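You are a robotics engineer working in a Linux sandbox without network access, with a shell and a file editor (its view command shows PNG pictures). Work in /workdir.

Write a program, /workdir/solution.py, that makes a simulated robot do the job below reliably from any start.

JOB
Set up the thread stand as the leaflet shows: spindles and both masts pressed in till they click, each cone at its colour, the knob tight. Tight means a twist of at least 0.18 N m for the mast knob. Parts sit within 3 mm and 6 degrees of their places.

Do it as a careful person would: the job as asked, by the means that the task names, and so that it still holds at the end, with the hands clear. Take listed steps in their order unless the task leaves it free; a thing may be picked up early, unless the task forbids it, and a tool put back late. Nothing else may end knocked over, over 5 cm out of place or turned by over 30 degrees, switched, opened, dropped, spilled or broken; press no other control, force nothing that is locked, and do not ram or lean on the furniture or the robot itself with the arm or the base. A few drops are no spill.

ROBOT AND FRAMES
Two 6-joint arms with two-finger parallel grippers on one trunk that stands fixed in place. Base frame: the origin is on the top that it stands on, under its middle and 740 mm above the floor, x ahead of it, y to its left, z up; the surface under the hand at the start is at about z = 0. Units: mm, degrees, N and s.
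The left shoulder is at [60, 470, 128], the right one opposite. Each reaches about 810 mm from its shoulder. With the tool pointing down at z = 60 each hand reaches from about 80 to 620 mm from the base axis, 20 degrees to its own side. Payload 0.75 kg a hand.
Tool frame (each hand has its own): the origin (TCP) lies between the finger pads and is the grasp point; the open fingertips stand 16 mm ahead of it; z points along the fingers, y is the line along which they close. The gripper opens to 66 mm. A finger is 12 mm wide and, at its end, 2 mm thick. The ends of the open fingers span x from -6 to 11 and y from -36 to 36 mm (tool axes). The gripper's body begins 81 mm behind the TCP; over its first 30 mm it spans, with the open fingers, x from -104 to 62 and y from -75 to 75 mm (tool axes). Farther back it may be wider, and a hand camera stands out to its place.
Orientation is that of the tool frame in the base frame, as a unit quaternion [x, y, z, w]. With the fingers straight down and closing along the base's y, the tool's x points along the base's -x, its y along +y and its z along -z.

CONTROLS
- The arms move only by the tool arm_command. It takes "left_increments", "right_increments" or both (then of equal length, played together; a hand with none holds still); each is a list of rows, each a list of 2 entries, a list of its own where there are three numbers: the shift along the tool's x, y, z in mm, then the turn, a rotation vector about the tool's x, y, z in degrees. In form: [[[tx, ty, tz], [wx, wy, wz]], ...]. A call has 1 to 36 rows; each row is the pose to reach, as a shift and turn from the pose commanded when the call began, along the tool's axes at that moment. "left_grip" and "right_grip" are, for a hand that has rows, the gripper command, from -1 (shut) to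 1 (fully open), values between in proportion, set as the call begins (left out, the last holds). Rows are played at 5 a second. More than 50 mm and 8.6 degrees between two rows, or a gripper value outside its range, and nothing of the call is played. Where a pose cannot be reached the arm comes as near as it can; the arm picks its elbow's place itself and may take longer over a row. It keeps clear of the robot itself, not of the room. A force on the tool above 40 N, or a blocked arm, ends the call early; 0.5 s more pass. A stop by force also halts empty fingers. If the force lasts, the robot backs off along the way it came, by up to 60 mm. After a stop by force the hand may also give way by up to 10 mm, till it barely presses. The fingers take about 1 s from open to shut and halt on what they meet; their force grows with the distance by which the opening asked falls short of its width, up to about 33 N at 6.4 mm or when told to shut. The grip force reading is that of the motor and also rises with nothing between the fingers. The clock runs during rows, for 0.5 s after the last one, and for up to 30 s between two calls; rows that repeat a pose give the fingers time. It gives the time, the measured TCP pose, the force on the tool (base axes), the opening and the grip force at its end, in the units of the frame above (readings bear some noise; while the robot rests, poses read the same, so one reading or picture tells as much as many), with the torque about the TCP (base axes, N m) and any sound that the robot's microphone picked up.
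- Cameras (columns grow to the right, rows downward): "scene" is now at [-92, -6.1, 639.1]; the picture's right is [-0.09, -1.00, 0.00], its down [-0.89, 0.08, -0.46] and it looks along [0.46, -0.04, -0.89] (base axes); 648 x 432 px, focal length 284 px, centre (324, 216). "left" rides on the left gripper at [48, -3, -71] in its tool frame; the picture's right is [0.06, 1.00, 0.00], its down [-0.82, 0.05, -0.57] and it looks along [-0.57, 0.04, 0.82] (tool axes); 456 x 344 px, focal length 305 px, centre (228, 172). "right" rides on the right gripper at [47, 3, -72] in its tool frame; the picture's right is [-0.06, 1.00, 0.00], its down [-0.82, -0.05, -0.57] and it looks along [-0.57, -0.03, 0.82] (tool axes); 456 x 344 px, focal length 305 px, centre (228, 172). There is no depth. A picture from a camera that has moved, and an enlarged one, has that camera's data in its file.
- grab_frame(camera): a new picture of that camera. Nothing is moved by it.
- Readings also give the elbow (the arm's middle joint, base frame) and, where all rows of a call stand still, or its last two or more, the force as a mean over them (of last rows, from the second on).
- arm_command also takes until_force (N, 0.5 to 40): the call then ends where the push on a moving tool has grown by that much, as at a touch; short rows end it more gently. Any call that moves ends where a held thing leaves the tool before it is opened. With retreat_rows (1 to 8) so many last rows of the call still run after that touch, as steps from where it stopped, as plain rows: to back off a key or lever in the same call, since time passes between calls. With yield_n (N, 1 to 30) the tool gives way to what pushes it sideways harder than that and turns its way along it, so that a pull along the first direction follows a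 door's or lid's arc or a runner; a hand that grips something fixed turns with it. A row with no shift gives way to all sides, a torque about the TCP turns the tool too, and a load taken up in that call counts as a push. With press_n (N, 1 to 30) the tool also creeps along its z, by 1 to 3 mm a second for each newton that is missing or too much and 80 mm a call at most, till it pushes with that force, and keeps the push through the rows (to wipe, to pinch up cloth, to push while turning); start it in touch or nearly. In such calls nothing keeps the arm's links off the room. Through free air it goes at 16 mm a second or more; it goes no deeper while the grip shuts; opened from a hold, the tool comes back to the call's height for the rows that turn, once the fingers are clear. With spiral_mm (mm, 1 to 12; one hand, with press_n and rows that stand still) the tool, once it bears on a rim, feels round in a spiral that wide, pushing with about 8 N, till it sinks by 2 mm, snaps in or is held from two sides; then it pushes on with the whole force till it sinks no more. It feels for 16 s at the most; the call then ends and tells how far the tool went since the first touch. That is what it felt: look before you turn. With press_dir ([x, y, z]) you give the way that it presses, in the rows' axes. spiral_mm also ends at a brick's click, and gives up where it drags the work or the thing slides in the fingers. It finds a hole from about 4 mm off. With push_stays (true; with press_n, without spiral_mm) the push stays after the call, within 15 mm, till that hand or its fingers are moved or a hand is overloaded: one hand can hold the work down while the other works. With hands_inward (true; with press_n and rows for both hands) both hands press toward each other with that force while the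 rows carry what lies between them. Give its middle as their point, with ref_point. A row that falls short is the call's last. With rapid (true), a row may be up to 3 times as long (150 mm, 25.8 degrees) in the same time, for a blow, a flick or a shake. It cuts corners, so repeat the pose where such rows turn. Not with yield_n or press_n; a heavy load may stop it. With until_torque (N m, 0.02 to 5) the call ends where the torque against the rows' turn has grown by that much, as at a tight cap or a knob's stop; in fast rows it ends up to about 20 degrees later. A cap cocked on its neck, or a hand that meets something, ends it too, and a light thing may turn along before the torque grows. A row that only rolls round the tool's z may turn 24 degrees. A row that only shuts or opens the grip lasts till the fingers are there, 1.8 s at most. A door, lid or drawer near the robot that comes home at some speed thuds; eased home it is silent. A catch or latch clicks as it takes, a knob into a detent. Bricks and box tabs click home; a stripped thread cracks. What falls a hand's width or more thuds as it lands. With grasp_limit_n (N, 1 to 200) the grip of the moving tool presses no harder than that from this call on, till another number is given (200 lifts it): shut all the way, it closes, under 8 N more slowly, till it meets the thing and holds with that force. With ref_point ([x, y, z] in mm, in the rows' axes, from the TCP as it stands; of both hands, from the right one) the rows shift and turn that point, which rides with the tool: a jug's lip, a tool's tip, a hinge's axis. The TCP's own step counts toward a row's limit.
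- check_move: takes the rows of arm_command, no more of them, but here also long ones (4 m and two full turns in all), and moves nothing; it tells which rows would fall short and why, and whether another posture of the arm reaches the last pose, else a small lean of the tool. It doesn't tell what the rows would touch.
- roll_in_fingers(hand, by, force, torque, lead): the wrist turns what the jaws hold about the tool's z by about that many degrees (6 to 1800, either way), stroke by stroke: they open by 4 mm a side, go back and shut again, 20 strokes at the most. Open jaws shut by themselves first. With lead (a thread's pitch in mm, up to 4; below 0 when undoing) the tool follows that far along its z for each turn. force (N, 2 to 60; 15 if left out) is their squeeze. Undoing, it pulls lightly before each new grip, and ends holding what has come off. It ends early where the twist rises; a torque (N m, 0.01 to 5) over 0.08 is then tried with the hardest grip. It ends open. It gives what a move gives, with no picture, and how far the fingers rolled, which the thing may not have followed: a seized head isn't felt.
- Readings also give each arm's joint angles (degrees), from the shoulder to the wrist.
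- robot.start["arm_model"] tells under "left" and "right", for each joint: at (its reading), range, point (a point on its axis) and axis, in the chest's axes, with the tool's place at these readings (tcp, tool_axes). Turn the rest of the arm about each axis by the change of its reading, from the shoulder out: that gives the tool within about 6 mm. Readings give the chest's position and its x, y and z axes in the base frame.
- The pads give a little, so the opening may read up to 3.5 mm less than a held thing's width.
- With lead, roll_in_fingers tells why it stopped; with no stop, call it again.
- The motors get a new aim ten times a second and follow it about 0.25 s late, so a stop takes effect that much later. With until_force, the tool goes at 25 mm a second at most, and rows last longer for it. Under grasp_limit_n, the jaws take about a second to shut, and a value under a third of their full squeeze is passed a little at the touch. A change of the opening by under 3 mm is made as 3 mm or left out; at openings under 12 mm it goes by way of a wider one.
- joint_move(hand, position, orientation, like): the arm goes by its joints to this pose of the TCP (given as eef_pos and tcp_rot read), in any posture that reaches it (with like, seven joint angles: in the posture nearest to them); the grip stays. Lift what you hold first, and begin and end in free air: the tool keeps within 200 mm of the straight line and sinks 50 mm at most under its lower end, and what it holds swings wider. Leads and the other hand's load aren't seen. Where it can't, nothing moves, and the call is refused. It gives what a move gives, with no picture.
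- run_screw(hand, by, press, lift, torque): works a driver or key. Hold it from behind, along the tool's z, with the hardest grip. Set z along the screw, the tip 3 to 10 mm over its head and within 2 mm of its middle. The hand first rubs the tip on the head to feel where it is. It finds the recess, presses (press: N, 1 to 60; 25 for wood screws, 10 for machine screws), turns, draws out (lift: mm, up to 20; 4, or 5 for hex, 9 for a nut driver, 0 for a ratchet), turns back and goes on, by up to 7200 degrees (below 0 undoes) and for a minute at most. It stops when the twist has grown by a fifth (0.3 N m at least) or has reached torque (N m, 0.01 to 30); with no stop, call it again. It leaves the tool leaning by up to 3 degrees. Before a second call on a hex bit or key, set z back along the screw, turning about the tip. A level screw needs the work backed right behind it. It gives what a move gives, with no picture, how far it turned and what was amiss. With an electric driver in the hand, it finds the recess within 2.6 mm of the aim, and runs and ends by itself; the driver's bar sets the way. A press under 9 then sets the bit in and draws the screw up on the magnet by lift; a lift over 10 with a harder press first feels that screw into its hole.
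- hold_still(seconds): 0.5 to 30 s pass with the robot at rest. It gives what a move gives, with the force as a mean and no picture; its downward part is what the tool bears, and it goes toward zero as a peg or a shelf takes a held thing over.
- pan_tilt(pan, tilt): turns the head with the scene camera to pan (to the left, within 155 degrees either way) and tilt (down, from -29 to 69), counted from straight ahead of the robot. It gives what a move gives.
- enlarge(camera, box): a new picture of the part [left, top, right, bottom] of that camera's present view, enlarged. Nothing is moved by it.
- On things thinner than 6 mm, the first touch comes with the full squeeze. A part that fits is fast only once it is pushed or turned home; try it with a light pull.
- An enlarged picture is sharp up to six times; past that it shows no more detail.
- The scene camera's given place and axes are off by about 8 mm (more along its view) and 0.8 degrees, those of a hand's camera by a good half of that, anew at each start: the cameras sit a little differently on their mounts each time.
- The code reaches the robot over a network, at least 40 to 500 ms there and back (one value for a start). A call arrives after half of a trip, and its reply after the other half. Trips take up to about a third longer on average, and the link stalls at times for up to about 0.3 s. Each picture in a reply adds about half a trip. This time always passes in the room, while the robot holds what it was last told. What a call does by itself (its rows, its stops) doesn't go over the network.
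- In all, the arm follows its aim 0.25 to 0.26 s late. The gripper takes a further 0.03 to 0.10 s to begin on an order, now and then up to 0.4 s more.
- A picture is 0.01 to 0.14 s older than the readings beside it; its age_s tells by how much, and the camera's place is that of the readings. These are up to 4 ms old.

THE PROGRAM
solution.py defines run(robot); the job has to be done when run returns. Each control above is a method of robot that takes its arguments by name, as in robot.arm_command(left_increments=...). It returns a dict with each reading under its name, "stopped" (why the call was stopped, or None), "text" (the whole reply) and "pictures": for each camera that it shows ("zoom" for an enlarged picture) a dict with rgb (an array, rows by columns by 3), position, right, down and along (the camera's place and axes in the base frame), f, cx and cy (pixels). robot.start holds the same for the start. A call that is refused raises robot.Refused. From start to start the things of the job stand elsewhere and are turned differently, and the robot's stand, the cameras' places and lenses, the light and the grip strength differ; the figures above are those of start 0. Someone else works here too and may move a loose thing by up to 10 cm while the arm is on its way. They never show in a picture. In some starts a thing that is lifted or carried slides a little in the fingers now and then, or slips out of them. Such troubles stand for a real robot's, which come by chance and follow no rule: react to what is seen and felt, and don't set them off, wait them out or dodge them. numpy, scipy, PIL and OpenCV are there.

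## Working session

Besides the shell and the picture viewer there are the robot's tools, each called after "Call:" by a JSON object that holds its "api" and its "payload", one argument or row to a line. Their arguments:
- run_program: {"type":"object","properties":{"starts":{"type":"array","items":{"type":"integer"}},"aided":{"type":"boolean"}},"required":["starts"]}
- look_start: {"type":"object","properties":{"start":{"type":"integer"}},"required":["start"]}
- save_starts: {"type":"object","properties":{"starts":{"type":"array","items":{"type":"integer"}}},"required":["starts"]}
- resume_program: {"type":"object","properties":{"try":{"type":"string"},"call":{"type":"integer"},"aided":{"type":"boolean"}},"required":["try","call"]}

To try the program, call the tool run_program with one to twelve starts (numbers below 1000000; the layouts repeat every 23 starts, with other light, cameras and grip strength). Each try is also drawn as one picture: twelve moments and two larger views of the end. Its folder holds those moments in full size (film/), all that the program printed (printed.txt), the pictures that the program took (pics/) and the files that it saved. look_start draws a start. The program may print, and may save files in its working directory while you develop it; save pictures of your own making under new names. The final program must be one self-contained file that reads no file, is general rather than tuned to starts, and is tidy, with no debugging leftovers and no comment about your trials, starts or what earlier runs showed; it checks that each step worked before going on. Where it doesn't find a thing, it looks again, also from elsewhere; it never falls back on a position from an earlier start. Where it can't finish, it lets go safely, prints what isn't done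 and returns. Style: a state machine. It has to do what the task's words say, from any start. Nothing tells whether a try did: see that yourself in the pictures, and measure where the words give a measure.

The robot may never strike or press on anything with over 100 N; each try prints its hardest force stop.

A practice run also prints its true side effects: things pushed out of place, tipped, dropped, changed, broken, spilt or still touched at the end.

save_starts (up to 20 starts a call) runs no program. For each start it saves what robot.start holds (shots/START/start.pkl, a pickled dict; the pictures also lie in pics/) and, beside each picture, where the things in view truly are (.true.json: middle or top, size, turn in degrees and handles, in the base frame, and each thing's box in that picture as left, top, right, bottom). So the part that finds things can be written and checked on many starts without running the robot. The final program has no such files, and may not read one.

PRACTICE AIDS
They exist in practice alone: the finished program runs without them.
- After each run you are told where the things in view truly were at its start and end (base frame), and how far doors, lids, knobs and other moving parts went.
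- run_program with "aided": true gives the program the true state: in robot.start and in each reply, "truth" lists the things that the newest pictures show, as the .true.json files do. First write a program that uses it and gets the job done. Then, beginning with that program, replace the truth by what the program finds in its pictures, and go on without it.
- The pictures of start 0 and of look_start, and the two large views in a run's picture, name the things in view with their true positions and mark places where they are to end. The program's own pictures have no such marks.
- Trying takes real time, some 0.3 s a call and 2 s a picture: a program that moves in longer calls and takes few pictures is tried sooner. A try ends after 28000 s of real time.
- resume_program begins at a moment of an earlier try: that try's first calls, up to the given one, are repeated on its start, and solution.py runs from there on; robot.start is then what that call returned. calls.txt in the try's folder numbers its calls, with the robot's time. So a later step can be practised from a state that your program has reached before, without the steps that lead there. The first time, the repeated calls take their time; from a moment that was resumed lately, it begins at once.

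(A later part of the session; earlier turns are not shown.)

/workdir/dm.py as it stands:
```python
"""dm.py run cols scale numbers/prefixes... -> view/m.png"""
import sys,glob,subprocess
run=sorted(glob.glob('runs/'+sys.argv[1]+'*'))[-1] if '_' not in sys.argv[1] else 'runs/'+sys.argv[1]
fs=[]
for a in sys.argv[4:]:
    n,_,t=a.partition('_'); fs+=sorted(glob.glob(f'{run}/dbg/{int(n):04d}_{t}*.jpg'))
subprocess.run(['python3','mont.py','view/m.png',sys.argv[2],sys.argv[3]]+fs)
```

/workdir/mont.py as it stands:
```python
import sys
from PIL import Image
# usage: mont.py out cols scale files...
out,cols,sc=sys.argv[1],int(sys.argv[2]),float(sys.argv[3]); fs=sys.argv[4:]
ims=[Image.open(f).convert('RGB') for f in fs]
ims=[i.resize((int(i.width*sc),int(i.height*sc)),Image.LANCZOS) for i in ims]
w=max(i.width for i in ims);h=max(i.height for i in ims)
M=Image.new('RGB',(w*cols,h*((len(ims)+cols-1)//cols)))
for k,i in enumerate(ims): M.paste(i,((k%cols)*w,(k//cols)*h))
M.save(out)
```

```bash
cd /workdir && cat src/g_plan.py
```

```text
# ---------------------------------------------------------------- planning hand moves

WALL_ROOM = 85.0                   # the upper arm's corner keeps this far from a wall
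SHOULDER_ROOM = 116.0               # the controller keeps the hand this far from its shoulder
PARK = {"left": tool_down((330, 440, 300), -10 * DEG), "right": tool_down((300, -450, 290), 10 * DEG)}
CRUISE = 135.0                      # long ways are taken at a height that clears any loose part
HEADINGS = np.arange(24) * 15 * DEG
TILTS = np.array([0, 10, 20, -15, 30, -30, 40, -40, 50]) * DEG


def clearance(hand, T, opening, obstacles, load=None):
    """How near the arm comes to anything with its tool at T; far below zero if it cannot be there."""
    q = inverse(hand, T)
    if joint_margin(q) < 0:
        return -100.0
    corner, elbow, wrist, _ = links(hand, q)
    if obstacles.wall_distance[cells(corner)] < WALL_ROOM:
        return -100.0
    points = apply(T, hand_points(round(opening)))
    if load is not None:
        points = np.vstack([points, apply(T, load)])
    forearm = obstacles.clearance(np.linspace(elbow, wrist, 10), 90) - 38
    rail = apply(T, skin(RAIL))
    shoulder = (norm(rail[:, :2] - SHOULDER[hand][:2]) + np.maximum(rail[:, 2] - 200, 0)).min() - SHOULDER_ROOM
    table = min(3 * points[:, 2].min() + 4, points[:len(PALM), 2].min() + 1)
    return min(obstacles.clearance(points), forearm, shoulder, table)


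def strain(hand, T):
    """A cost for joints near the ends of their ranges."""
    room = joint_room(inverse(hand, T)) / DEG
    return float(np.sum(np.maximum(1 - room / (20, 10, 30, 40, 20, 50, 12), 0) ** 2 * (1, 1, 3, 1, 1, 1, 2)))


def find_route(hand, A, B, opening, obstacles, load=None, margin=16.0):
    """Poses to pass through from A to B that keep clear of everything; a load stays upright."""
    ends = [(T, clearance(hand, T, opening, obstacles, load)) for T in (A, B)]

    def needed(T):
        return min(margin, *[start - 1.5 + 0.15 * max(norm((T - end)[:3, 3]) - 25 * (start < 4), 0) for end, start in ends])

    def passable(P, Q):
        poses = between(P, Q, np.linspace(0, 1, int(effort(P, Q) / 16) + 2))
        joints = [inverse(hand, T) for T in poses]
        if any(q is None for q in joints) or np.abs(np.diff(joints, axis=0)).max() > 25 * DEG:
            return False
        order = np.argsort(np.arange(len(poses)) * 0.618 % 1)[::-1]
        return all(clearance(hand, poses[i], opening, obstacles, load) >= needed(poses[i]) for i in order)

    def ways_up(T):
        ways = [shifted(T, UP * rise) for rise in (20, 45, 80, 130, 190)]
        return [T] + list(itertools.takewhile(lambda P: passable(T, P), ways))

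    def cost(ends):
        lowest = [apply(T, [TIPS] if load is None else load)[:, 2].min() for T in ends]
        return length([A, *ends, B]) + min(gap(A, B), 300) / 100 * np.maximum(CRUISE - np.array(lowest), 0).sum()

    starts, goals = ways_up(A), ways_up(B)
    for P, Q in sorted(itertools.product(starts, goals), key=cost):
        if passable(P, Q):
            return [P] * (P is not A) + [Q] + [B] * (Q is not B)
    random = np.random.default_rng(0)
    trees = [[[A, P] for P in starts[-2:]], [[B, Q] for Q in goals[-2:]]]
    for attempt in range(400):
        middle = between(A, B, [random.uniform()])[0]
        scatter = min(40 + 2 * attempt, 160)
        R = rot_z(random.uniform(-np.pi, np.pi) * min(0.2 + attempt / 40, 1)) @ middle[:3, :3]
        if load is None and attempt % 2:
            R = tool_down((0, 0, 0), heading_of(pose(R=R)))[:3, :3]
        via = pose([*(middle[:2, 3] + random.normal(0, scatter, 2)), random.uniform(150, 370)], R)
        if clearance(hand, via, opening, obstacles, load) < margin:
            continue
        joined = []
        for tree in trees:
            nearest = sorted(tree, key=lambda way: length(way + [via]))[:4]
            joined.append(next((way for way in nearest if passable(way[-1], via)), None))
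            if joined[-1]:
                tree.append(joined[-1] + [via])
        if all(joined):
            return joined[0][1:] + [via] + joined[1][::-1]
    raise Setback(f"the {hand} hand found no clear way")


def length(poses):
    return sum(effort(P, Q) for P, Q in zip(poses, poses[1:]))


def holding(kind, spin, tilt):
    """The tool's pose in a part's frame when it holds the part."""
    T = tool_down((0, 0, 0), spin, tilt)
    return shifted(T, UP * kind.grip - apply(T, PAD))


def grasp(P, kind, spin, tilt):
    """The tool's pose on a part at P, drawn back as far as the fingertips need to clear the table."""
    T = P @ holding(kind, spin, tilt)
    lowest = apply(T, finger_points(0, 1, back=16))[:, 2].min()
    return backed(T, max(1 - lowest, 0) / max(-T[2, 2], 0.5))


def wide_for(kind):
    return min(kind.width + 20, 64)


def backed(T, by):
    """The tool drawn back along its own axis."""
    return T @ pose((0, 0, -by))


def stand_off(kind):
    """How far the hand stays back from a part to look at it."""
    return kind.height - kind.grip + 28


def best_spin(hand, kind, P, tilt, rise, obstacles, extra=None):
    """The best way round to hold a part at P, open, back off and be higher by rise; (cost, spin)."""
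    best = (np.inf, None)
    if norm(P[:2, 3] - SHOULDER[hand][:2]) > 605 + 200 * abs(np.sin(tilt)):
        return best
    for spin in np.arange(kind.sides) * 2 * np.pi / kind.sides if kind.sides else HEADINGS:
        T = P @ holding(kind, spin, tilt)
        if abs(T[2, 1]) > 0.15 or T[2, 2] > -0.4:
            continue
        T = grasp(P, kind, spin, tilt)
        poses = [T, backed(T, stand_off(kind)), shifted(T, UP * rise)]
        if min(joint_margin(inverse(hand, S)) for S in poses) < 2 * DEG:
            continue
        cost = max(strain(hand, S) for S in poses) + obstacles.dislike(T) + (extra(T) if extra else 0)
        if cost < best[0]:
            room = min(clearance(hand, S, wide_for(kind), obstacles) for S in poses)
            cost += max(1 - room / 20, 0) ** 2 * 3 + (0 if room > 4 else 5 if room > 0.5 else np.inf)
            best = min(best, (cost, spin), key=lambda b: b[0])
    return best


@dataclass
class Carry:
    """One hand takes a thing and sets it down at goal: on the stand at seat, in the rack, or on the table."""

    thing: Thing
    goal: np.ndarray
    seat: float
    hand: str
    tilt: float
    cost: float = 0.0
    pick_tilt: float = 0.0
    pick_spin: float = 0.0
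    place_spin: float = 0.0
    slot: tuple = None
    tries: int = 0

    def depth(self):
        """How far the part sinks into its place."""
        kind = self.thing.kind
        return RACK.height - self.slot[2] if self.slot else 0 if self.seat is None else kind.entry - kind.seat

    def rise_at_pick(self):
        return 35 if self.thing.pose[2, 3] > 2 else 20

    def rise_at_goal(self):
        """How far above its place the part waits for a last look."""
        return self.depth() + (24 if self.goal[2, 3] < 100 else 14)

    def plan_placing(self, obstacles):
        cost, self.place_spin = best_spin(self.hand, self.thing.kind, self.goal, self.tilt, self.rise_at_goal(), obstacles)
        self.cost += cost
        return cost < np.inf


def tilts_for(thing, goal):
    """How the hand may be tilted on a part as it sets it down and as it takes it: (tilt, cost, tilt).

    The table leaves room to turn a fallen part by little over a right angle; it drops the rest of the way.
    """
    if is_upright(thing.pose):
        low, high = thing.kind.tilts
        return [(tilt, (tilt / (30 * DEG)) ** 2, tilt) for tilt in TILTS if low - 1e-6 < tilt < high + 1e-6]
    before, after = lean_of(thing.pose), lean_of(goal)
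    mean, rest = (before + after) / 2, max(before - after - 94 * DEG, 0) / 2
    return [(side * (mean + more - rest), (more / (25 * DEG)) ** 2, side * (mean + more + rest))
            for more in np.array([0, 4, -4, 8, -8, 20, -20, 35, -35]) * DEG for side in (1, -1) if rest < 11 * DEG]


def plan_carry(thing, goal, seat, obstacles):
    """The best way for one hand to carry a thing to goal; None if there is none."""
    kind, best = thing.kind, None
    for tilts, hand in itertools.product(tilts_for(thing, goal), HANDS):
        carry = Carry(thing, goal, seat, hand, *tilts)
        plan_picking = functools.partial(best_spin, hand, kind, thing.pose, carry.pick_tilt, carry.rise_at_pick(), obstacles)
        if (best and best.cost < carry.cost) or not (is_upright(thing.pose) or plan_picking()[0] < np.inf):
            continue
        if not carry.plan_placing(obstacles):
            continue
        roll = inverse(hand, grasp(goal, kind, carry.place_spin, carry.tilt))[5]
        cost, carry.pick_spin = plan_picking(lambda T: 0.05 * abs(inverse(hand, T)[5] - roll))
        carry.cost += cost
        if carry.cost < (best.cost if best else np.inf):
            best = carry
    return best


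def plan_press(point, obstacles, preferred):
    """The best hand and tool pose to press straight down on a point with the fingertips."""
    options = []
    for hand, tilt, heading in itertools.product(HANDS, TILTS[:3], HEADINGS):
        T = tool_down((0, 0, 0), heading, tilt)
        T = shifted(T, point - apply(T, TIPS))
        above = shifted(T, UP * 14)
        if joint_margin(inverse(hand, above)) > 2 * DEG and joint_margin(inverse(hand, T)) > 2 * DEG:
            out = T[:2, 3] - SHOULDER[hand][:2]
            askew = abs(wrap(heading - np.arctan2(out[1], out[0])))
            cost = strain(hand, above) + (tilt / (20 * DEG)) ** 2 + 0.2 * askew + (hand != preferred)
            cost += obstacles.dislike(T)
            options.append((cost, hand, T))
    for _, hand, T in sorted(options, key=lambda option: option[0]):
        if clearance(hand, T, 20, obstacles) > 7:
            return hand, T
    raise Setback("no hand can press there")


def plan_inspection(thing, obstacles):
    """Hands and tool poses from which to look at a part, the best first and no two alike."""
    options, chosen = [], []
    for hand, tilt, heading in itertools.product(HANDS, TILTS[:7], HEADINGS[::2]):
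        T = backed(thing.pose @ holding(thing.kind, heading, tilt), stand_off(thing.kind))
        if joint_margin(inverse(hand, T)) > 2 * DEG:
            options.append((strain(hand, T) + (tilt / (20 * DEG)) ** 2, hand, T))
    for _, hand, T in sorted(options, key=lambda option: option[0]):
        if len(chosen) < 2 and all(effort(T, S) > 200 for _, S in chosen) and clearance(hand, T, 66, obstacles) > 12:
            chosen.append((hand, T))
    return chosen


def plan_looks(hand, targets, obstacles, count, margin, distances=(210, 330)):
    """Tool poses, as unlike each other as may be, from which the hand's camera sees the targets."""
    random, options = np.random.default_rng(1), []
    for _ in range(400):
        T = tool_down((0, 0, 0), random.uniform(-np.pi, np.pi), random.uniform(-20, 35) * DEG)
        sight = np.array([48, 0, -71]) + np.array([-0.42, 0, 0.91]) * random.uniform(*distances)
        T = shifted(T, targets[random.integers(len(targets))] - apply(T, sight))
        q = inverse(hand, T)
        if joint_margin(q) > 10 * DEG and abs(q[5]) < 125 * DEG and clearance(hand, T, 66, obstacles) > margin:
            options.append((q, T))
    if not options:
        return []
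    joints = np.array([q for q, _ in options]) * (2, 1, 1, 1, 1, 0.5)
    chosen = [norm(joints - joints.mean(0)).argmin()]
    while len(chosen) < min(count, len(options)):
        chosen.append(np.min([norm(joints - joints[i]) for i in chosen], 0).argmax())
    return [options[i][1] for i in chosen[:1] + sorted(chosen[1:], key=lambda i: joints[i, 5])]


# ---------------------------------------------------------------- planning the job

def seats_for(kind):
    return list(SEATS.values()) if kind in ORDER[:3] else [0.0]


def seated(kind, base, seat):
    return base @ pose((seat, 0, kind.seat))


def obstacles_when(world, thing, base):
    """The obstacles there will be when it is this part's turn, with the base at this pose."""
    turn_of = ORDER.index(thing.kind)
    fitted = [Thing(kind, seated(kind, base, seat)) for kind in ORDER[:turn_of] for seat in seats_for(kind)]
    fitted += [Thing(t.kind, seated(t.kind, base, t.seat)) for t in world.fitted if t.kind is thing.kind]
    waiting = [t for t in world.racked() + world.loose if ORDER.index(t.kind) >= turn_of and not t.same(thing)]
    return fitted + [Thing(BASE, base), world.rack], waiting


def can_be_fitted(world, thing, at, base):
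    """Whether one hand will be able to take a part from at straight to its place."""
    stand, waiting = obstacles_when(world, thing, base)
    seat = max(free_seats(world, thing), key=lambda x: norm(apply(base, (x, 0, 0)) - SHOULDER["right"]))
    obstacles = Obstacles(stand + waiting, world.wall_distance)
    carry = plan_carry(Thing(thing.kind, at), seated(thing.kind, base, seat), seat, obstacles)
    return carry is not None and carry.cost < 5


def spots_for(world, thing, keep_out):
    """Poses on the bare table with room for a part all round."""
    blocked = ~(world.bare | footprint(thing.pose, thing.kind.solids, 30))
    blocked = distance_to(distance_to(~blocked) > 5) <= 5
    blocked |= keep_out | (world.wall_distance < 40) | (GRID[..., 0] < 10) | (np.abs(GRID[..., 1]) > 540)
    for other in [MOUNTS] + world.things():
        if not other.same(thing):
            blocked |= footprint(other.pose, other.kind.solids, 8)
    room = distance_to(blocked)
    _, _, half_x, half_y, radius = thing.kind.solids[0][:5]
    points = GRID[::5, ::5].reshape(-1, 2)
    spine = np.linspace(-half_x, half_x, 21)[:, None] if thing.kind is BAR else np.zeros((1, 1))
    for yaw in np.arange(0, 180, 15) * DEG if thing.kind.sides else (0.0,):
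        spare = room[cells(points[:, None] + spine * rot_z(yaw)[:2, 0])].min(1) - 1.3 * half_y - radius
        for point, extra in zip(points[spare > 10], spare[spare > 10]):
            yield flat(*point, yaw), extra


def plan_set_aside(world, thing, base, keep_out, only_useful=False):
    """A carry to a spot on the table from which the part can be fitted when its turn comes."""
    seat = SEATS[thing.colour] if thing.kind is CONE else 0.0
    stand = Thing(BASE, base)
    takers = [hand for hand in HANDS if norm(apply(base, (seat, 0, 0))[:2] - SHOULDER[hand][:2]) < 590] or HANDS
    givers = [hand for hand in HANDS if norm(thing.pose[:2, 3] - SHOULDER[hand][:2]) < 660] or HANDS

    def cost(spot):
        T, spare = spot
        reach = {hand: norm(T[:2, 3] - SHOULDER[hand][:2]) for hand in HANDS}
        far = sum(min(max(reach[hand] - 500, 280 - reach[hand], 0) for hand in hands) for hands in (givers, takers))
        return (far / 40 + max(35 - spare, 0) / 12 + gap(T, thing.pose) / 400
                + max(elbow_room(thing.kind) + 15 - distance_from_row(stand.pose, T), 0) / 8)

    obstacles, spots = world.obstacles(thing), sorted(spots_for(world, thing, keep_out), key=cost)
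    limit, options = 5 if is_upright(thing.pose) else 8, []
    for T in unlike([T for T, _ in spots], 40):
        if carry := plan_carry(thing, T, None, obstacles):
            useful = can_be_fitted(world, thing, T, base)
            if useful and carry.cost < limit:
                return carry
            options.append((max(carry.cost, limit) + 2 * (not useful), carry))
    cost, fallback = min(options, key=lambda option: option[0], default=(np.inf, None))
    if cost > limit + 2 and not is_upright(thing.pose):
        roomy = unlike([T for T, spare in spots if spare > thing.kind.height / 2 + 5], 10)
        return plan_turning(thing, roomy, obstacles) or fallback
    return None if only_useful else fallback


def unlike(poses, count):
    """The first few poses, leaving out those that are much like one before."""
    chosen = []
    for T in poses:
        if len(chosen) < count and all(gap(T, S) + 100 * abs(wrap(yaw_of(T) - yaw_of(S), np.pi)) > 35 for S in chosen):
            chosen.append(T)
    return chosen


def plan_turning(thing, spots, obstacles):
    """A carry that lays a fallen part on its side in such a way that a hand can stand it up."""
    options = []
    for T in spots:
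        for yaw in HEADINGS[::3]:
            goal = flat(*T[:2, 3], yaw) @ thing.kind.lying
            first = plan_carry(thing, goal, None, obstacles)
            second = first and plan_carry(Thing(thing.kind, goal), T, None, obstacles)
            options += [(first.cost + 2 * second.cost, first)] if second else []
        if len(options) > 4:
            break
    return min(options, key=lambda option: option[0], default=(0, None))[1]


def plan_putting_down(world, carry):
    """A carry that gets the part in hand back into the rack or onto the table."""
    thing = carry.thing
    slots = [slot for slot in RACK_SLOTS if slot[0] is thing.kind and slot not in world.slots]
    goals = [(world.rack.pose @ pose((x, 0, z)), (kind, x, z)) for kind, x, z in slots]
    spots = sorted(spots_for(world, thing, False), key=lambda s: gap(s[0], thing.pose) + 8 * max(35 - s[1], 0))
    goals += [(T if is_upright(carry.goal) else T @ thing.kind.lying, None) for T, _ in spots[:400:8]]
    obstacles = world.obstacles()
    for goal, slot in goals:
        down = Carry(thing, goal, None, carry.hand, carry.tilt, slot=slot)
        if down.plan_placing(obstacles):
            return down
    raise Setback(f"there is no room to put the {thing} down")


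def distance_from_row(base, T):
    return outside(block(145, 0, 0, 0), apply(inv(base), T[:3, 3]))


def elbow_room(kind):
    """How far a loose part has to be from the row of seats for the hand to get at it."""
    return {BAR: 100, KNOB: 90, CONE: 85}.get(kind, 75)


# ---------------------------------------------------------------- planning where the base goes

GYRATION = 170.0    # how the base's friction resists turning, against sliding
DETOURS = [(1, 0), (1, -25 * DEG), (1, 25 * DEG), (0.5, 0), (0.6, -50 * DEG), (0.6, 50 * DEG)]


def pulled(base, seat, to, steps):
    """The poses that the base passes through when the seat at one end is pulled straight to a point."""
    poses = [base]
    step = (to - apply(base, (seat, 0, 0))[:2]) / steps
    for _ in range(steps):
        lever = poses[-1][:2, 1] * seat / GYRATION
        slide = np.linalg.solve(np.eye(2) + np.outer(lever, lever), step)
        poses.append(flat(*(poses[-1][:2, 3] + slide), yaw_of(poses[-1]) + lever @ slide / GYRATION))
    return poses


@dataclass
class Pull:
    """A hand grips an end seat of the base, its fingers one behind the other, and slides it."""

    hand: str
    grip: np.ndarray    # the tool's pose in the base's frame
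    poses: list         # the base's poses on the way


def plan_pull(base, seat, to, obstacles):
    way = to - apply(base, (seat, 0, 0))[:2]
    poses = pulled(base, seat, to, int(norm(way) / 12) + 1)
    if min(obstacles.fixed.clearance(apply(B, skin(BASE.solids[0]))) for B in poses[1:]) < obstacles.gap:
        return None
    options = []
    for hand, side, tilt in itertools.product(HANDS, (-1, 1), (0, 15 * DEG)):
        T = tool_down((0, 0, 0), np.arctan2(way[1], way[0]) + side * np.pi / 2 - yaw_of(poses[len(poses) // 2]), tilt)
        grip = shifted(T, (seat, 0, SEAT_TOP - 0.5) - apply(T, PAD))
        tools = [backed(poses[0] @ grip, 45), poses[0] @ grip, poses[-1] @ grip, backed(poses[-1] @ grip, 30)]
        if min(joint_margin(inverse(hand, S)) for S in tools) > 6 * DEG:
            options.append((max(strain(hand, S) for S in tools) + 4 * tilt, hand, grip))
    for _, hand, grip in sorted(options, key=lambda option: option[0]):
        if min(clearance(hand, B @ grip, 66, obstacles.tall) for B in poses[::-2] + poses[:1]) > 8:
            return Pull(hand, grip, poses)
    return None


def workable(base, slack=0.0):
    """Whether the right hand can turn the knob and reach every seat with the base here."""
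    reach = norm(apply(base, [(x, 0, 0) for x in (0, -145, 145)])[:, :2] - SHOULDER["right"][:2])
    return (reach[0] < 444 + slack and reach[1:].max() < 582 + slack and norm(base[:2, 3]) > 195 - slack
            and apply(base, skin(BASE.solids[0], 200.0))[:, 0].min() > 10 - slack)


def plan_pulls(base, goal, obstacles):
    """Pulls at the two ends in turn that bring the base near goal; None if they don't."""
    pulls = []
    for _ in range(6):
        errors = {seat: apply(goal, (seat, 0, 0))[:2] - apply(base, (seat, 0, 0))[:2] for seat in (-145.0, 145.0)}
        if max(map(norm, errors.values())) < 25 and workable(base, 6):
            return pulls
        pull = None
        for seat, (share, veer) in itertools.product(sorted(errors, key=lambda x: -norm(errors[x])), DETOURS):
            way = rot_z(veer)[:2, :2] @ errors[seat]
            way *= share * min(1, 130 / (abs(way @ base[:2, 1]) + 1), 200 / (norm(way) + 1))
            if not pull and norm(way) > (8 if (share, veer) == DETOURS[0] else 35):
                pull = plan_pull(base, seat, apply(base, (seat, 0, 0))[:2] + way, obstacles)
        if not pull:
            return None
        pulls.append(pull)
        base = pull.poses[-1]
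    return None


class Move:
    """A plan to bring the base to goal: the pulls, and the loose parts that are in the way."""

    def __init__(self, world, goal):
        self.goal, self.cost = goal, np.inf
        self.fixed = Obstacles([world.rack], world.wall_distance)
        self.tall = Obstacles([world.rack, *world.racked()], world.wall_distance)
        self.gap = min(14, self.fixed.clearance(apply(world.base.pose, skin(BASE.solids[0]))) - 2)
        self.pulls = plan_pulls(world.base.pose, goal, self)
        if self.pulls is None:
            return
        self.poses = [B for pull in self.pulls for B in pull.poses[1:]]
        self.end = self.poses[-1] if self.poses else world.base.pose
        self.in_the_way = [t for t in world.loose if self.is_hindered_by(t, world)]
        self.cost = (sum(0.4 + length(pull.poses) / 400 for pull in self.pulls) + len(self.in_the_way)
                     + working_cost(self.end[None])[0])

    def is_hindered_by(self, thing, world):
        if not self.pulls:
            return False
        points = apply(thing.pose, skin(thing.kind.solids[0]))
        nearest = [outside(BASE.solids[0], apply(inv(B), points)).min() for B in [world.base.pose] + self.poses]
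        if min(nearest[1:]) < min(15, nearest[0] - 2) or distance_from_row(self.end, thing.pose) < elbow_room(thing.kind):
            return True
        alone = Obstacles([thing], world.wall_distance)
        return thing.kind.height > 50 and any(
            clearance(pull.hand, B @ pull.grip, 66, alone) < 8 for pull in self.pulls for B in pull.poses[::2])

    def swept(self):
        return np.any([footprint(B, BASE.solids[:1], 12) for B in self.poses], 0)


def working_cost(bases):
    """For each pose of the base, a cost for the long reaches and hand-overs that it needs."""
    seats = bases[:, None, :2, 3] + np.array(list(SEATS.values()))[:, None] * bases[:, None, :2, 0]
    left, right = (norm(seats - SHOULDER[hand][:2]) for hand in HANDS)
    near_pole = np.maximum(170 - norm(seats).min(1), 0) / 50
    return np.clip((left - 540) / 110, 0, 1).sum(1) * 0.7 + (np.maximum(right - 530, 0) / 70).sum(1) + near_pole


def plan_move(world):
    """The cheapest Move to a pose where the arms can do the whole job."""
    now = world.base.pose
    goals = np.array([flat(*(SHOULDER["right"][:2] + reach * rot_z(bearing)[:2, 0]), yaw_of(now) + turned)
                      for reach in (440, 425, 410) for bearing in np.arange(40, 82, 2) * DEG
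                      for turned in np.arange(-70, 71, 5) * DEG])
    goals = goals[[workable(goal) for goal in goals]]

    def nearest(thing):
        points = apply(thing.pose, skin(thing.kind.solids[0], 20.0))
        return outside(BASE.solids[0], (points - goals[:, None, :3, 3]) @ goals[:, :3, :3]).min(1)
    ends = np.array([(-145, 0, 0, 1), (145, 0, 0, 1)]).T
    costs = working_cost(goals) + norm(((goals - now) @ ends).transpose(0, 2, 1)).sum(1) / 250
    costs += sum(nearest(thing) < 20 for thing in world.loose)
    costs[(nearest(world.rack) < 20) | (nearest(MOUNTS) < 20)] = np.inf
    moves = []
    for i in np.argsort(costs)[:np.isfinite(costs).sum()]:
        move = Move(world, goals[i])
        moves += [move] if move.pulls is not None else []
        if len(moves) == 40:
            break
    if not moves:
        raise Setback("there is no way to slide the base within reach")
    return min(moves, key=lambda move: move.cost)


# ---------------------------------------------------------------- what to do next

def due(world):
    """The kind of part that the leaflet has next; None once all are fitted."""
    return next((kind for kind in ORDER if sum(t.kind is kind for t in world.fitted) < len(seats_for(kind))), None)


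def free_seats(world, thing):
    taken = [t.seat for t in world.fitted if t.kind is thing.kind]
    seats = [SEATS[thing.colour]] if thing.kind is CONE else seats_for(thing.kind)
    return [seat for seat in seats if seat not in taken]


def plan_clearing(world):
    """A carry that takes a waiting part from beside the base, where the parts before it would shut it in."""
    base = world.base.pose
    for thing in world.loose:
        if (is_upright(thing.pose) and distance_from_row(base, thing.pose) < elbow_room(thing.kind) + 10
                and not can_be_fitted(world, thing, thing.pose, base)):
            if carry := plan_set_aside(world, thing, base, False, only_useful=True):
                return carry
    return None


def plan_fitting(world, things):
    """A carry that fits one of these parts, or else stands it where it can be fitted from, or clears its surroundings."""
    base, options = world.base.pose, []
    for thing in things:
        shoulder = SHOULDER["left" if thing.pose[1, 3] > 100 else "right"]
        reach, seat = max((norm((apply(base, (x, 0, 0)) - shoulder)[:2]), x) for x in free_seats(world, thing))
        rank = (not thing.is_astray(), -round(reach), thing.slot[1] if thing.slot else gap(thing.pose, base))
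        options.append((rank, seat, thing))
    for limit, (_, seat, thing) in itertools.product((5, np.inf), sorted(options, key=lambda option: option[0])):
        if is_upright(thing.pose):
            carry = plan_carry(thing, seated(thing.kind, base, seat), seat, world.obstacles(thing))
            if carry and carry.cost < limit:
                return carry
        only_useful = limit < np.inf and is_upright(thing.pose)
        if thing.slot is None and (carry := plan_set_aside(world, thing, base, False, only_useful)):
            return carry
    for thing in things:
        around = footprint(thing.pose, thing.kind.solids, 100)
        for other in sorted(world.loose, key=lambda t: gap(t.pose, thing.pose)):
            if other is not thing and (around & footprint(other.pose, other.kind.solids, 0)).any():
                if carry := plan_set_aside(world, other, base, around):
                    return carry
    raise Setback(f"no hand can get the {things[0]} to its place")
```

View /workdir/view/m.png

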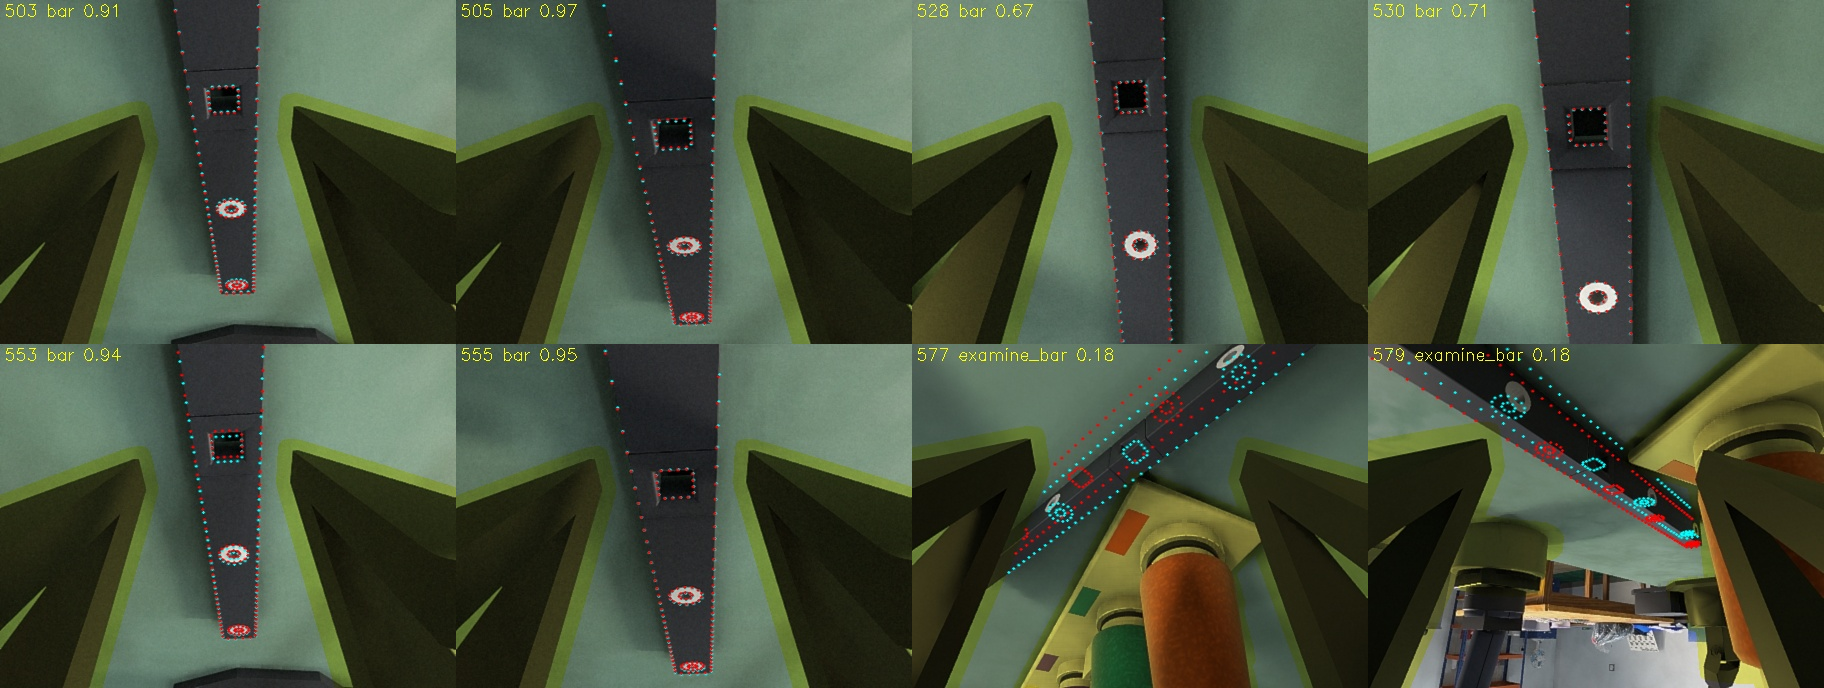

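```bash
cd /workdir && grep -n "SETBACK" runs/050_start149/log.txt | cut -c1-150; awk '/== #17[0-9] pick/,/== #330/' runs/050_start149/log.txt | grep -v seen | cut -c1-170 | head -90
```

```text
202:SETBACK pick the right arm was stopped: stopped in row 10 (right hand): the held thing left the tool; the commanded pose is now the measured one
329:SETBACK pick the spindle is not where it was
378:SETBACK pick the fingers did not get hold of the spindle
561:SETBACK hunt the right arm was stopped: stopped in row 12 (right hand): the force on the tool passed its limit at 56 N (the readings are from afte
583:SETBACK review the right arm was stopped: stopped in row 13 (right hand): the force on the tool passed its limit at 56 N (the readings are from af
706:SETBACK hunt the spindle is nowhere to be seen
732:SETBACK pick the fingers did not get hold of the spindle
876:SETBACK hunt the spindle is nowhere to be seen
902:SETBACK pick the fingers did not get hold of the spindle
```

View /workdir/runs/050_start149/film.png

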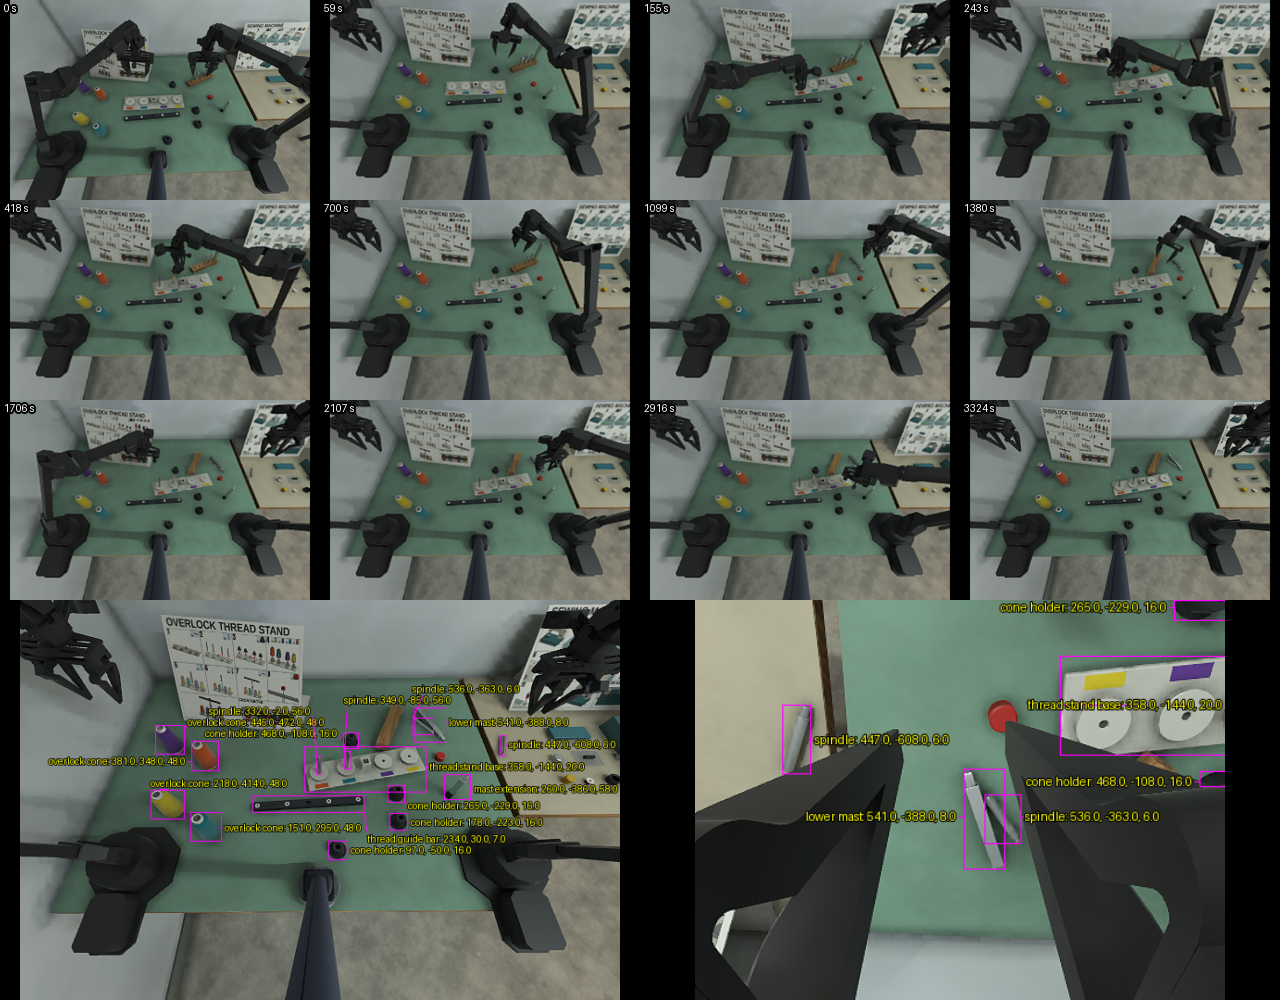

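```bash
cd /workdir && sed -n 185,400p runs/050_start149/log.txt | grep -v "seen" | cut -c1-150 | awk '!/hunt spindle/ || c++<14' | grep -v "== #.* choose" | head -130
```

```text
      press 23 [-1.11 -1.03 -3.25] F [1.5, 2.6, 18.8]
      press 27 [-1.56 -0.42 -3.2 ] F [1.3, 1.8, 24.3]
      press 31 [-1.41 -0.46 -3.32] F [-1.7, -0.7, 25.5]
      #164 arm_command ['heard: snap']
      press 34 [-1.33 -1.63 -4.3 ] F [-1.1, 1.2, 32.8]
      glide [-0.4  -0.75 -0.02] [-0.   0.2  0.1] z 132.7 [-1.3, -1.8, -1.7]
== #166 pick t=311
pick spindle [ 504.2  -305.59   15.  ] lean 0 to 60.0 [ 366.4  -201.16   12.7 ] lean 0 right tilt 10 10 cost 0.1
   #168 spindle q=0.80 n=42 d [-5.9 -5.4  0.1 -0.  -0.  -0. ] at [ 497.8 -300.7   15.1]
      glide [-1.04 -0.58 -1.54] [-0.  -0.1  0.1] z 97.3 [1.0, 0.9, 2.1]
   #170 spindle q=0.87 n=49 d [-0.2  0.3  0.3  0.  -0.1  0. ] at [ 498.1 -300.5   15.4]
      glide [ 0.6  -0.76  0.17] [-0.1  0.  -0.2] z 92.6 [-5.2, -1.9, -0.4]
      glide [0.52 0.14 0.34] [-0.1 -0.1 -0.2] z 88.7 [0.6, 0.5, 2.3]
      opening 0 10.8 33.2
      held [-0.38 -0.15  2.24  0.23  0.19  0.21]
      #174 arm_command ['stopped in row 10 (right hand): the held thing left the tool; the commanded pose is now the measured one']
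SETBACK pick the right arm was stopped: stopped in row 10 (right hand): the held thing left the tool; the commanded pose is now the measured one
== #174 recover t=328
      opening 30 30.0 0.0
== #176 survey t=332
== #183 hunt t=337
   hunt spindle 0.69 [ 516. -309.   44.] lean 0
   hunt spindle 0.64 [ 575. -339.    6.] lean 90
   hunt spindle 0.44 [362. -54.  29.] lean 90
   hunt spindle 0.36 [355. -19.  29.] lean 90
   hunt spindle 0.34 [303.  37.  43.] lean 0
   hunt spindle 0.33 [ 492. -287.   64.] lean 19
   #191 examine_spindle q=0.49 n=93 d [-19.6   7.8  16.3  -1.   -0.   -0. ] at [ 496.7 -301.5   16.4]
   #194 examine_spindle q=0.49 n=93 d [-19.6   7.8  16.3  -1.   -0.   -0. ] at [ 496.7 -301.5   16.4]
   #196 examine_spindle q=0.49 n=93 d [-19.6   7.8  16.3  -1.   -0.   -0. ] at [ 496.7 -301.5   16.4]
   #198 examine_spindle q=0.25 n=37 d [  2.9  12.   79.9 124.2 -25.2 -98.5] at [ 536.9 -333.6    2.9]
   #201 examine_spindle q=0.25 n=37 d [  2.9  12.   79.9 124.2 -25.2 -98.5] at [ 536.9 -333.6    2.9]
   #203 examine_spindle q=0.25 n=37 d [  2.9  12.   79.9 124.2 -25.2 -98.5] at [ 536.9 -333.6    2.9]
   #205 examine_spindle q=0.37 n=73 d [ 16.8 -14.6 -29.2   0.2   0.7   0. ] at [ 390.6 -122.8   12.3]
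   #207 examine_spindle q=0.37 n=73 d [ 16.8 -14.6 -29.2   0.2   0.7   0. ] at [ 390.6 -122.8   12.3]
   #209 examine_spindle q=0.37 n=73 d [ 16.8 -14.6 -29.2   0.2   0.7   0. ] at [ 390.6 -122.8   12.3]
   hunt spindle 0.69 [ 516. -309.   44.] lean 0
   hunt spindle 0.64 [ 575. -339.    6.] lean 90
   hunt spindle 0.33 [ 492. -287.   64.] lean 19
   #211 examine_spindle q=0.56 n=108 d [ 29.5  -3.9   4.2 -13.1 -16.4  63.7] at [ 496.7 -301.    16.6]
   #213 examine_spindle q=0.56 n=108 d [ 29.5  -3.9   4.2 -13.1 -16.4  63.7] at [ 496.7 -301.    16.6]
   #215 examine_spindle q=0.56 n=108 d [ 29.5  -3.9   4.2 -13.1 -16.4  63.7] at [ 496.7 -301.    16.6]
   hunt spindle 0.71 [ 509. -297.   43.] lean 0
   hunt spindle 0.43 [ 407. -231.   29.] lean 90
   hunt spindle 0.42 [ 535. -293.    6.] lean 90
   hunt spindle 0.40 [ 416. -276.   29.] lean 90
   hunt spindle 0.39 [ 656. -373.    6.] lean 90
   #219 examine_spindle q=0.46 n=74 d [ 20.2  -5.  -30.7   0.2   0.2   0. ] at [ 427.  -302.7    8.9]
   #221 examine_spindle q=0.46 n=74 d [ 20.2  -5.  -30.7   0.2   0.2   0. ] at [ 427.  -302.7    8.9]
   #223 examine_spindle q=0.46 n=74 d [ 20.2  -5.  -30.7   0.2   0.2   0. ] at [ 427.  -302.7    8.9]
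   #225 examine_spindle q=0.27 n=28 d [-14.6   0.8  82.8 -67.4 -76.   84.5] at [ 498.5 -305.8   20.4]
   #227 examine_spindle q=0.27 n=28 d [-14.6   0.8  82.8 -67.4 -76.   84.5] at [ 498.5 -305.8   20.4]
   #229 examine_spindle q=0.27 n=28 d [-14.6   0.8  82.8 -67.4 -76.   84.5] at [ 498.5 -305.8   20.4]
   #231 examine_spindle q=0.50 n=78 d [20.7  4.9 -1.  -0.   0.1  0. ] at [ 412.3 -231.1    8.2]
   #233 examine_spindle q=0.50 n=78 d [20.7  4.9 -1.  -0.   0.1  0. ] at [ 412.3 -231.1    8.2]
   #235 examine_spindle q=0.50 n=78 d [20.7  4.9 -1.  -0.   0.1  0. ] at [ 412.3 -231.1    8.2]
   #240 examine_spindle q=0.48 n=39 d [ 19.  -19.8  27.2  -1.3  -0.6  -0. ] at [377.1 -59.1  10. ]
   #242 examine_spindle q=0.48 n=39 d [ 19.  -19.8  27.2  -1.3  -0.6  -0. ] at [377.1 -59.1  10. ]
   #244 examine_spindle q=0.48 n=39 d [ 19.  -19.8  27.2  -1.3  -0.6  -0. ] at [377.1 -59.1  10. ]
   #246 examine_spindle q=0.30 n=40 d [ 19.6 -18.2   1.9  -0.7   0.6   0. ] at [380.4 -75.    9.1]
   #248 examine_spindle q=0.30 n=40 d [ 19.6 -18.2   1.9  -0.7   0.6   0. ] at [380.4 -75.    9.1]
   #250 examine_spindle q=0.30 n=40 d [ 19.6 -18.2   1.9  -0.7   0.6   0. ] at [380.4 -75.    9.1]
   #256 examine_spindle q=-0.02 n=10 d [  7.1 -15.8   8.2 -92.1 -44.9  56.2] at [ 560.6 -272.9   -1.4]
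   #258 examine_spindle q=-0.02 n=10 d [  7.1 -15.8   8.2 -92.1 -44.9  56.2] at [ 560.6 -272.9   -1.4]
   #260 examine_spindle q=-0.02 n=10 d [  7.1 -15.8   8.2 -92.1 -44.9  56.2] at [ 560.6 -272.9   -1.4]
   #262 examine_spindle q=0.06 n=8 d [   5.8   24.2   29.5 -102.3  -40.2  102.2] at [ 645.4 -215.8   -0. ]
   #264 examine_spindle q=0.06 n=8 d [   5.8   24.2   29.5 -102.3  -40.2  102.2] at [ 645.4 -215.8   -0. ]
   #266 examine_spindle q=0.06 n=8 d [   5.8   24.2   29.5 -102.3  -40.2  102.2] at [ 645.4 -215.8   -0. ]
   #268 examine_spindle q=0.02 n=18 d [ -0.9  13.9  87.2 104.6 -38.9 -84.1] at [ 560.7 -326.6    6.7]
   #271 examine_spindle q=0.02 n=18 d [ -0.9  13.9  87.2 104.6 -38.9 -84.1] at [ 560.7 -326.6    6.7]
   #274 examine_spindle q=0.02 n=18 d [ -0.9  13.9  87.2 104.6 -38.9 -84.1] at [ 560.7 -326.6    6.7]
   #278 examine_spindle q=0.27 n=63 d [-0.2  4.2  1.1 -1.9  0.  -0. ] at [ 504.2 -217.4    6. ]
   #280 examine_spindle q=0.27 n=63 d [-0.2  4.2  1.1 -1.9  0.  -0. ] at [ 504.2 -217.4    6. ]
   #283 examine_spindle q=0.27 n=63 d [-0.2  4.2  1.1 -1.9  0.  -0. ] at [ 504.2 -217.4    6. ]
   #285 examine_spindle q=0.29 n=90 d [-16.7   1.3  35.   -0.5  -0.8  -0. ] at [ 609.7 -270.3   22.4]
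   #288 examine_spindle q=0.29 n=90 d [-16.7   1.3  35.   -0.5  -0.8  -0. ] at [ 609.7 -270.3   22.4]
   #291 examine_spindle q=0.29 n=90 d [-16.7   1.3  35.   -0.5  -0.8  -0. ] at [ 609.7 -270.3   22.4]
   #295 examine_spindle q=0.28 n=60 d [ 12.1  -9.4  62.4 180.   -0.    1.2] at [377.9 -64.2  17.1]
   #297 examine_spindle q=0.28 n=60 d [ 12.1  -9.4  62.4 180.   -0.    1.2] at [377.9 -64.2  17.1]
   #299 examine_spindle q=0.28 n=60 d [ 12.1  -9.4  62.4 180.   -0.    1.2] at [377.9 -64.2  17.1]
   #301 examine_spindle q=0.66 n=14 d [16.7 -3.3 13.9  1.9  1.6  0. ] at [ 394.  -171.8   12.3]
   #303 examine_spindle q=0.66 n=14 d [16.7 -3.3 13.9  1.9  1.6  0. ] at [ 394.  -171.8   12.3]
   #305 examine_spindle q=0.66 n=14 d [16.7 -3.3 13.9  1.9  1.6  0. ] at [ 394.  -171.8   12.3]
== #305 pick t=861
pick spindle [ 519.88 -340.09   15.  ] lean 0 to 60.0 [ 366.4  -201.16   12.7 ] lean 0 right tilt 10 10 cost 0.2
   #307 spindle q=0.27 n=15 d [ 1.  10.1 -0.  -0.  -0.   0. ] at [ 528.1 -334.2   15. ]
SETBACK pick the spindle is not where it was
== #307 recover t=877
      opening 48.1 48.0 0.1
== #309 survey t=880
== #316 hunt t=884
   #324 examine_spindle q=0.73 n=148 d [-1.4 -3.6  3.8 -0.5 -0.1  0. ] at [ 561.5 -337.9    7. ]
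   #326 examine_spindle q=0.73 n=148 d [-1.4 -3.6  3.8 -0.5 -0.1  0. ] at [ 561.5 -337.9    7. ]
   #328 examine_spindle q=0.73 n=148 d [-1.4 -3.6  3.8 -0.5 -0.1  0. ] at [ 561.5 -337.9    7. ]
== #328 review t=919
   #330 examine_spindle q=0.45 n=70 d [ -1.5  -3.5 109.4 178.2  -0.1   3. ] at [378.6 -63.4  10.9]
   #332 examine_spindle q=0.45 n=70 d [ -1.5  -3.5 109.4 178.2  -0.1   3. ] at [378.6 -63.4  10.9]
   #334 examine_spindle q=0.45 n=70 d [ -1.5  -3.5 109.4 178.2  -0.1   3. ] at [378.6 -63.4  10.9]
== #334 pick t=943
pick spindle [ 561.51 -337.93    7.03] lean 90 to None [ 540. -345.    0.] lean 0 right tilt -45 -45 cost 1.5
      glide [2.09 0.62 8.65] [ 0.3 -1.1 -0.2] z 25.4 [-2.8, 0.0, 8.7]
      glide [ 5.46  0.22 12.05] [ 0.4 -1.7 -0.1] z 21.8 [-1.3, -0.4, 11.8]
      glide [ 4.41  0.95 14.86] [ 0.6 -2.1  0.1] z 19.0 [-2.3, -0.2, 13.7]
      opening 0 0.0 25.9
SETBACK pick the fingers did not get hold of the spindle
== #340 recover t=974
      opening 30 30.0 0.1
== #342 survey t=977
== #349 hunt t=981
```

```bash
cd /workdir && python3 dm.py 050_start149 4 1 170 191 194 196 211 215 219 225 278 280 285 307; grep -n -E "^ *(17[0-9]|18[0-9]|19[0-9])\b" runs/050_start149/calls.txt | head -5
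```

```text
170:170 321.7 s grab_frame
171:171 322.9 s arm_command
172:172 324.1 s arm_command
173:173 326.0 s arm_command
174:174 328.3 s arm_command
```

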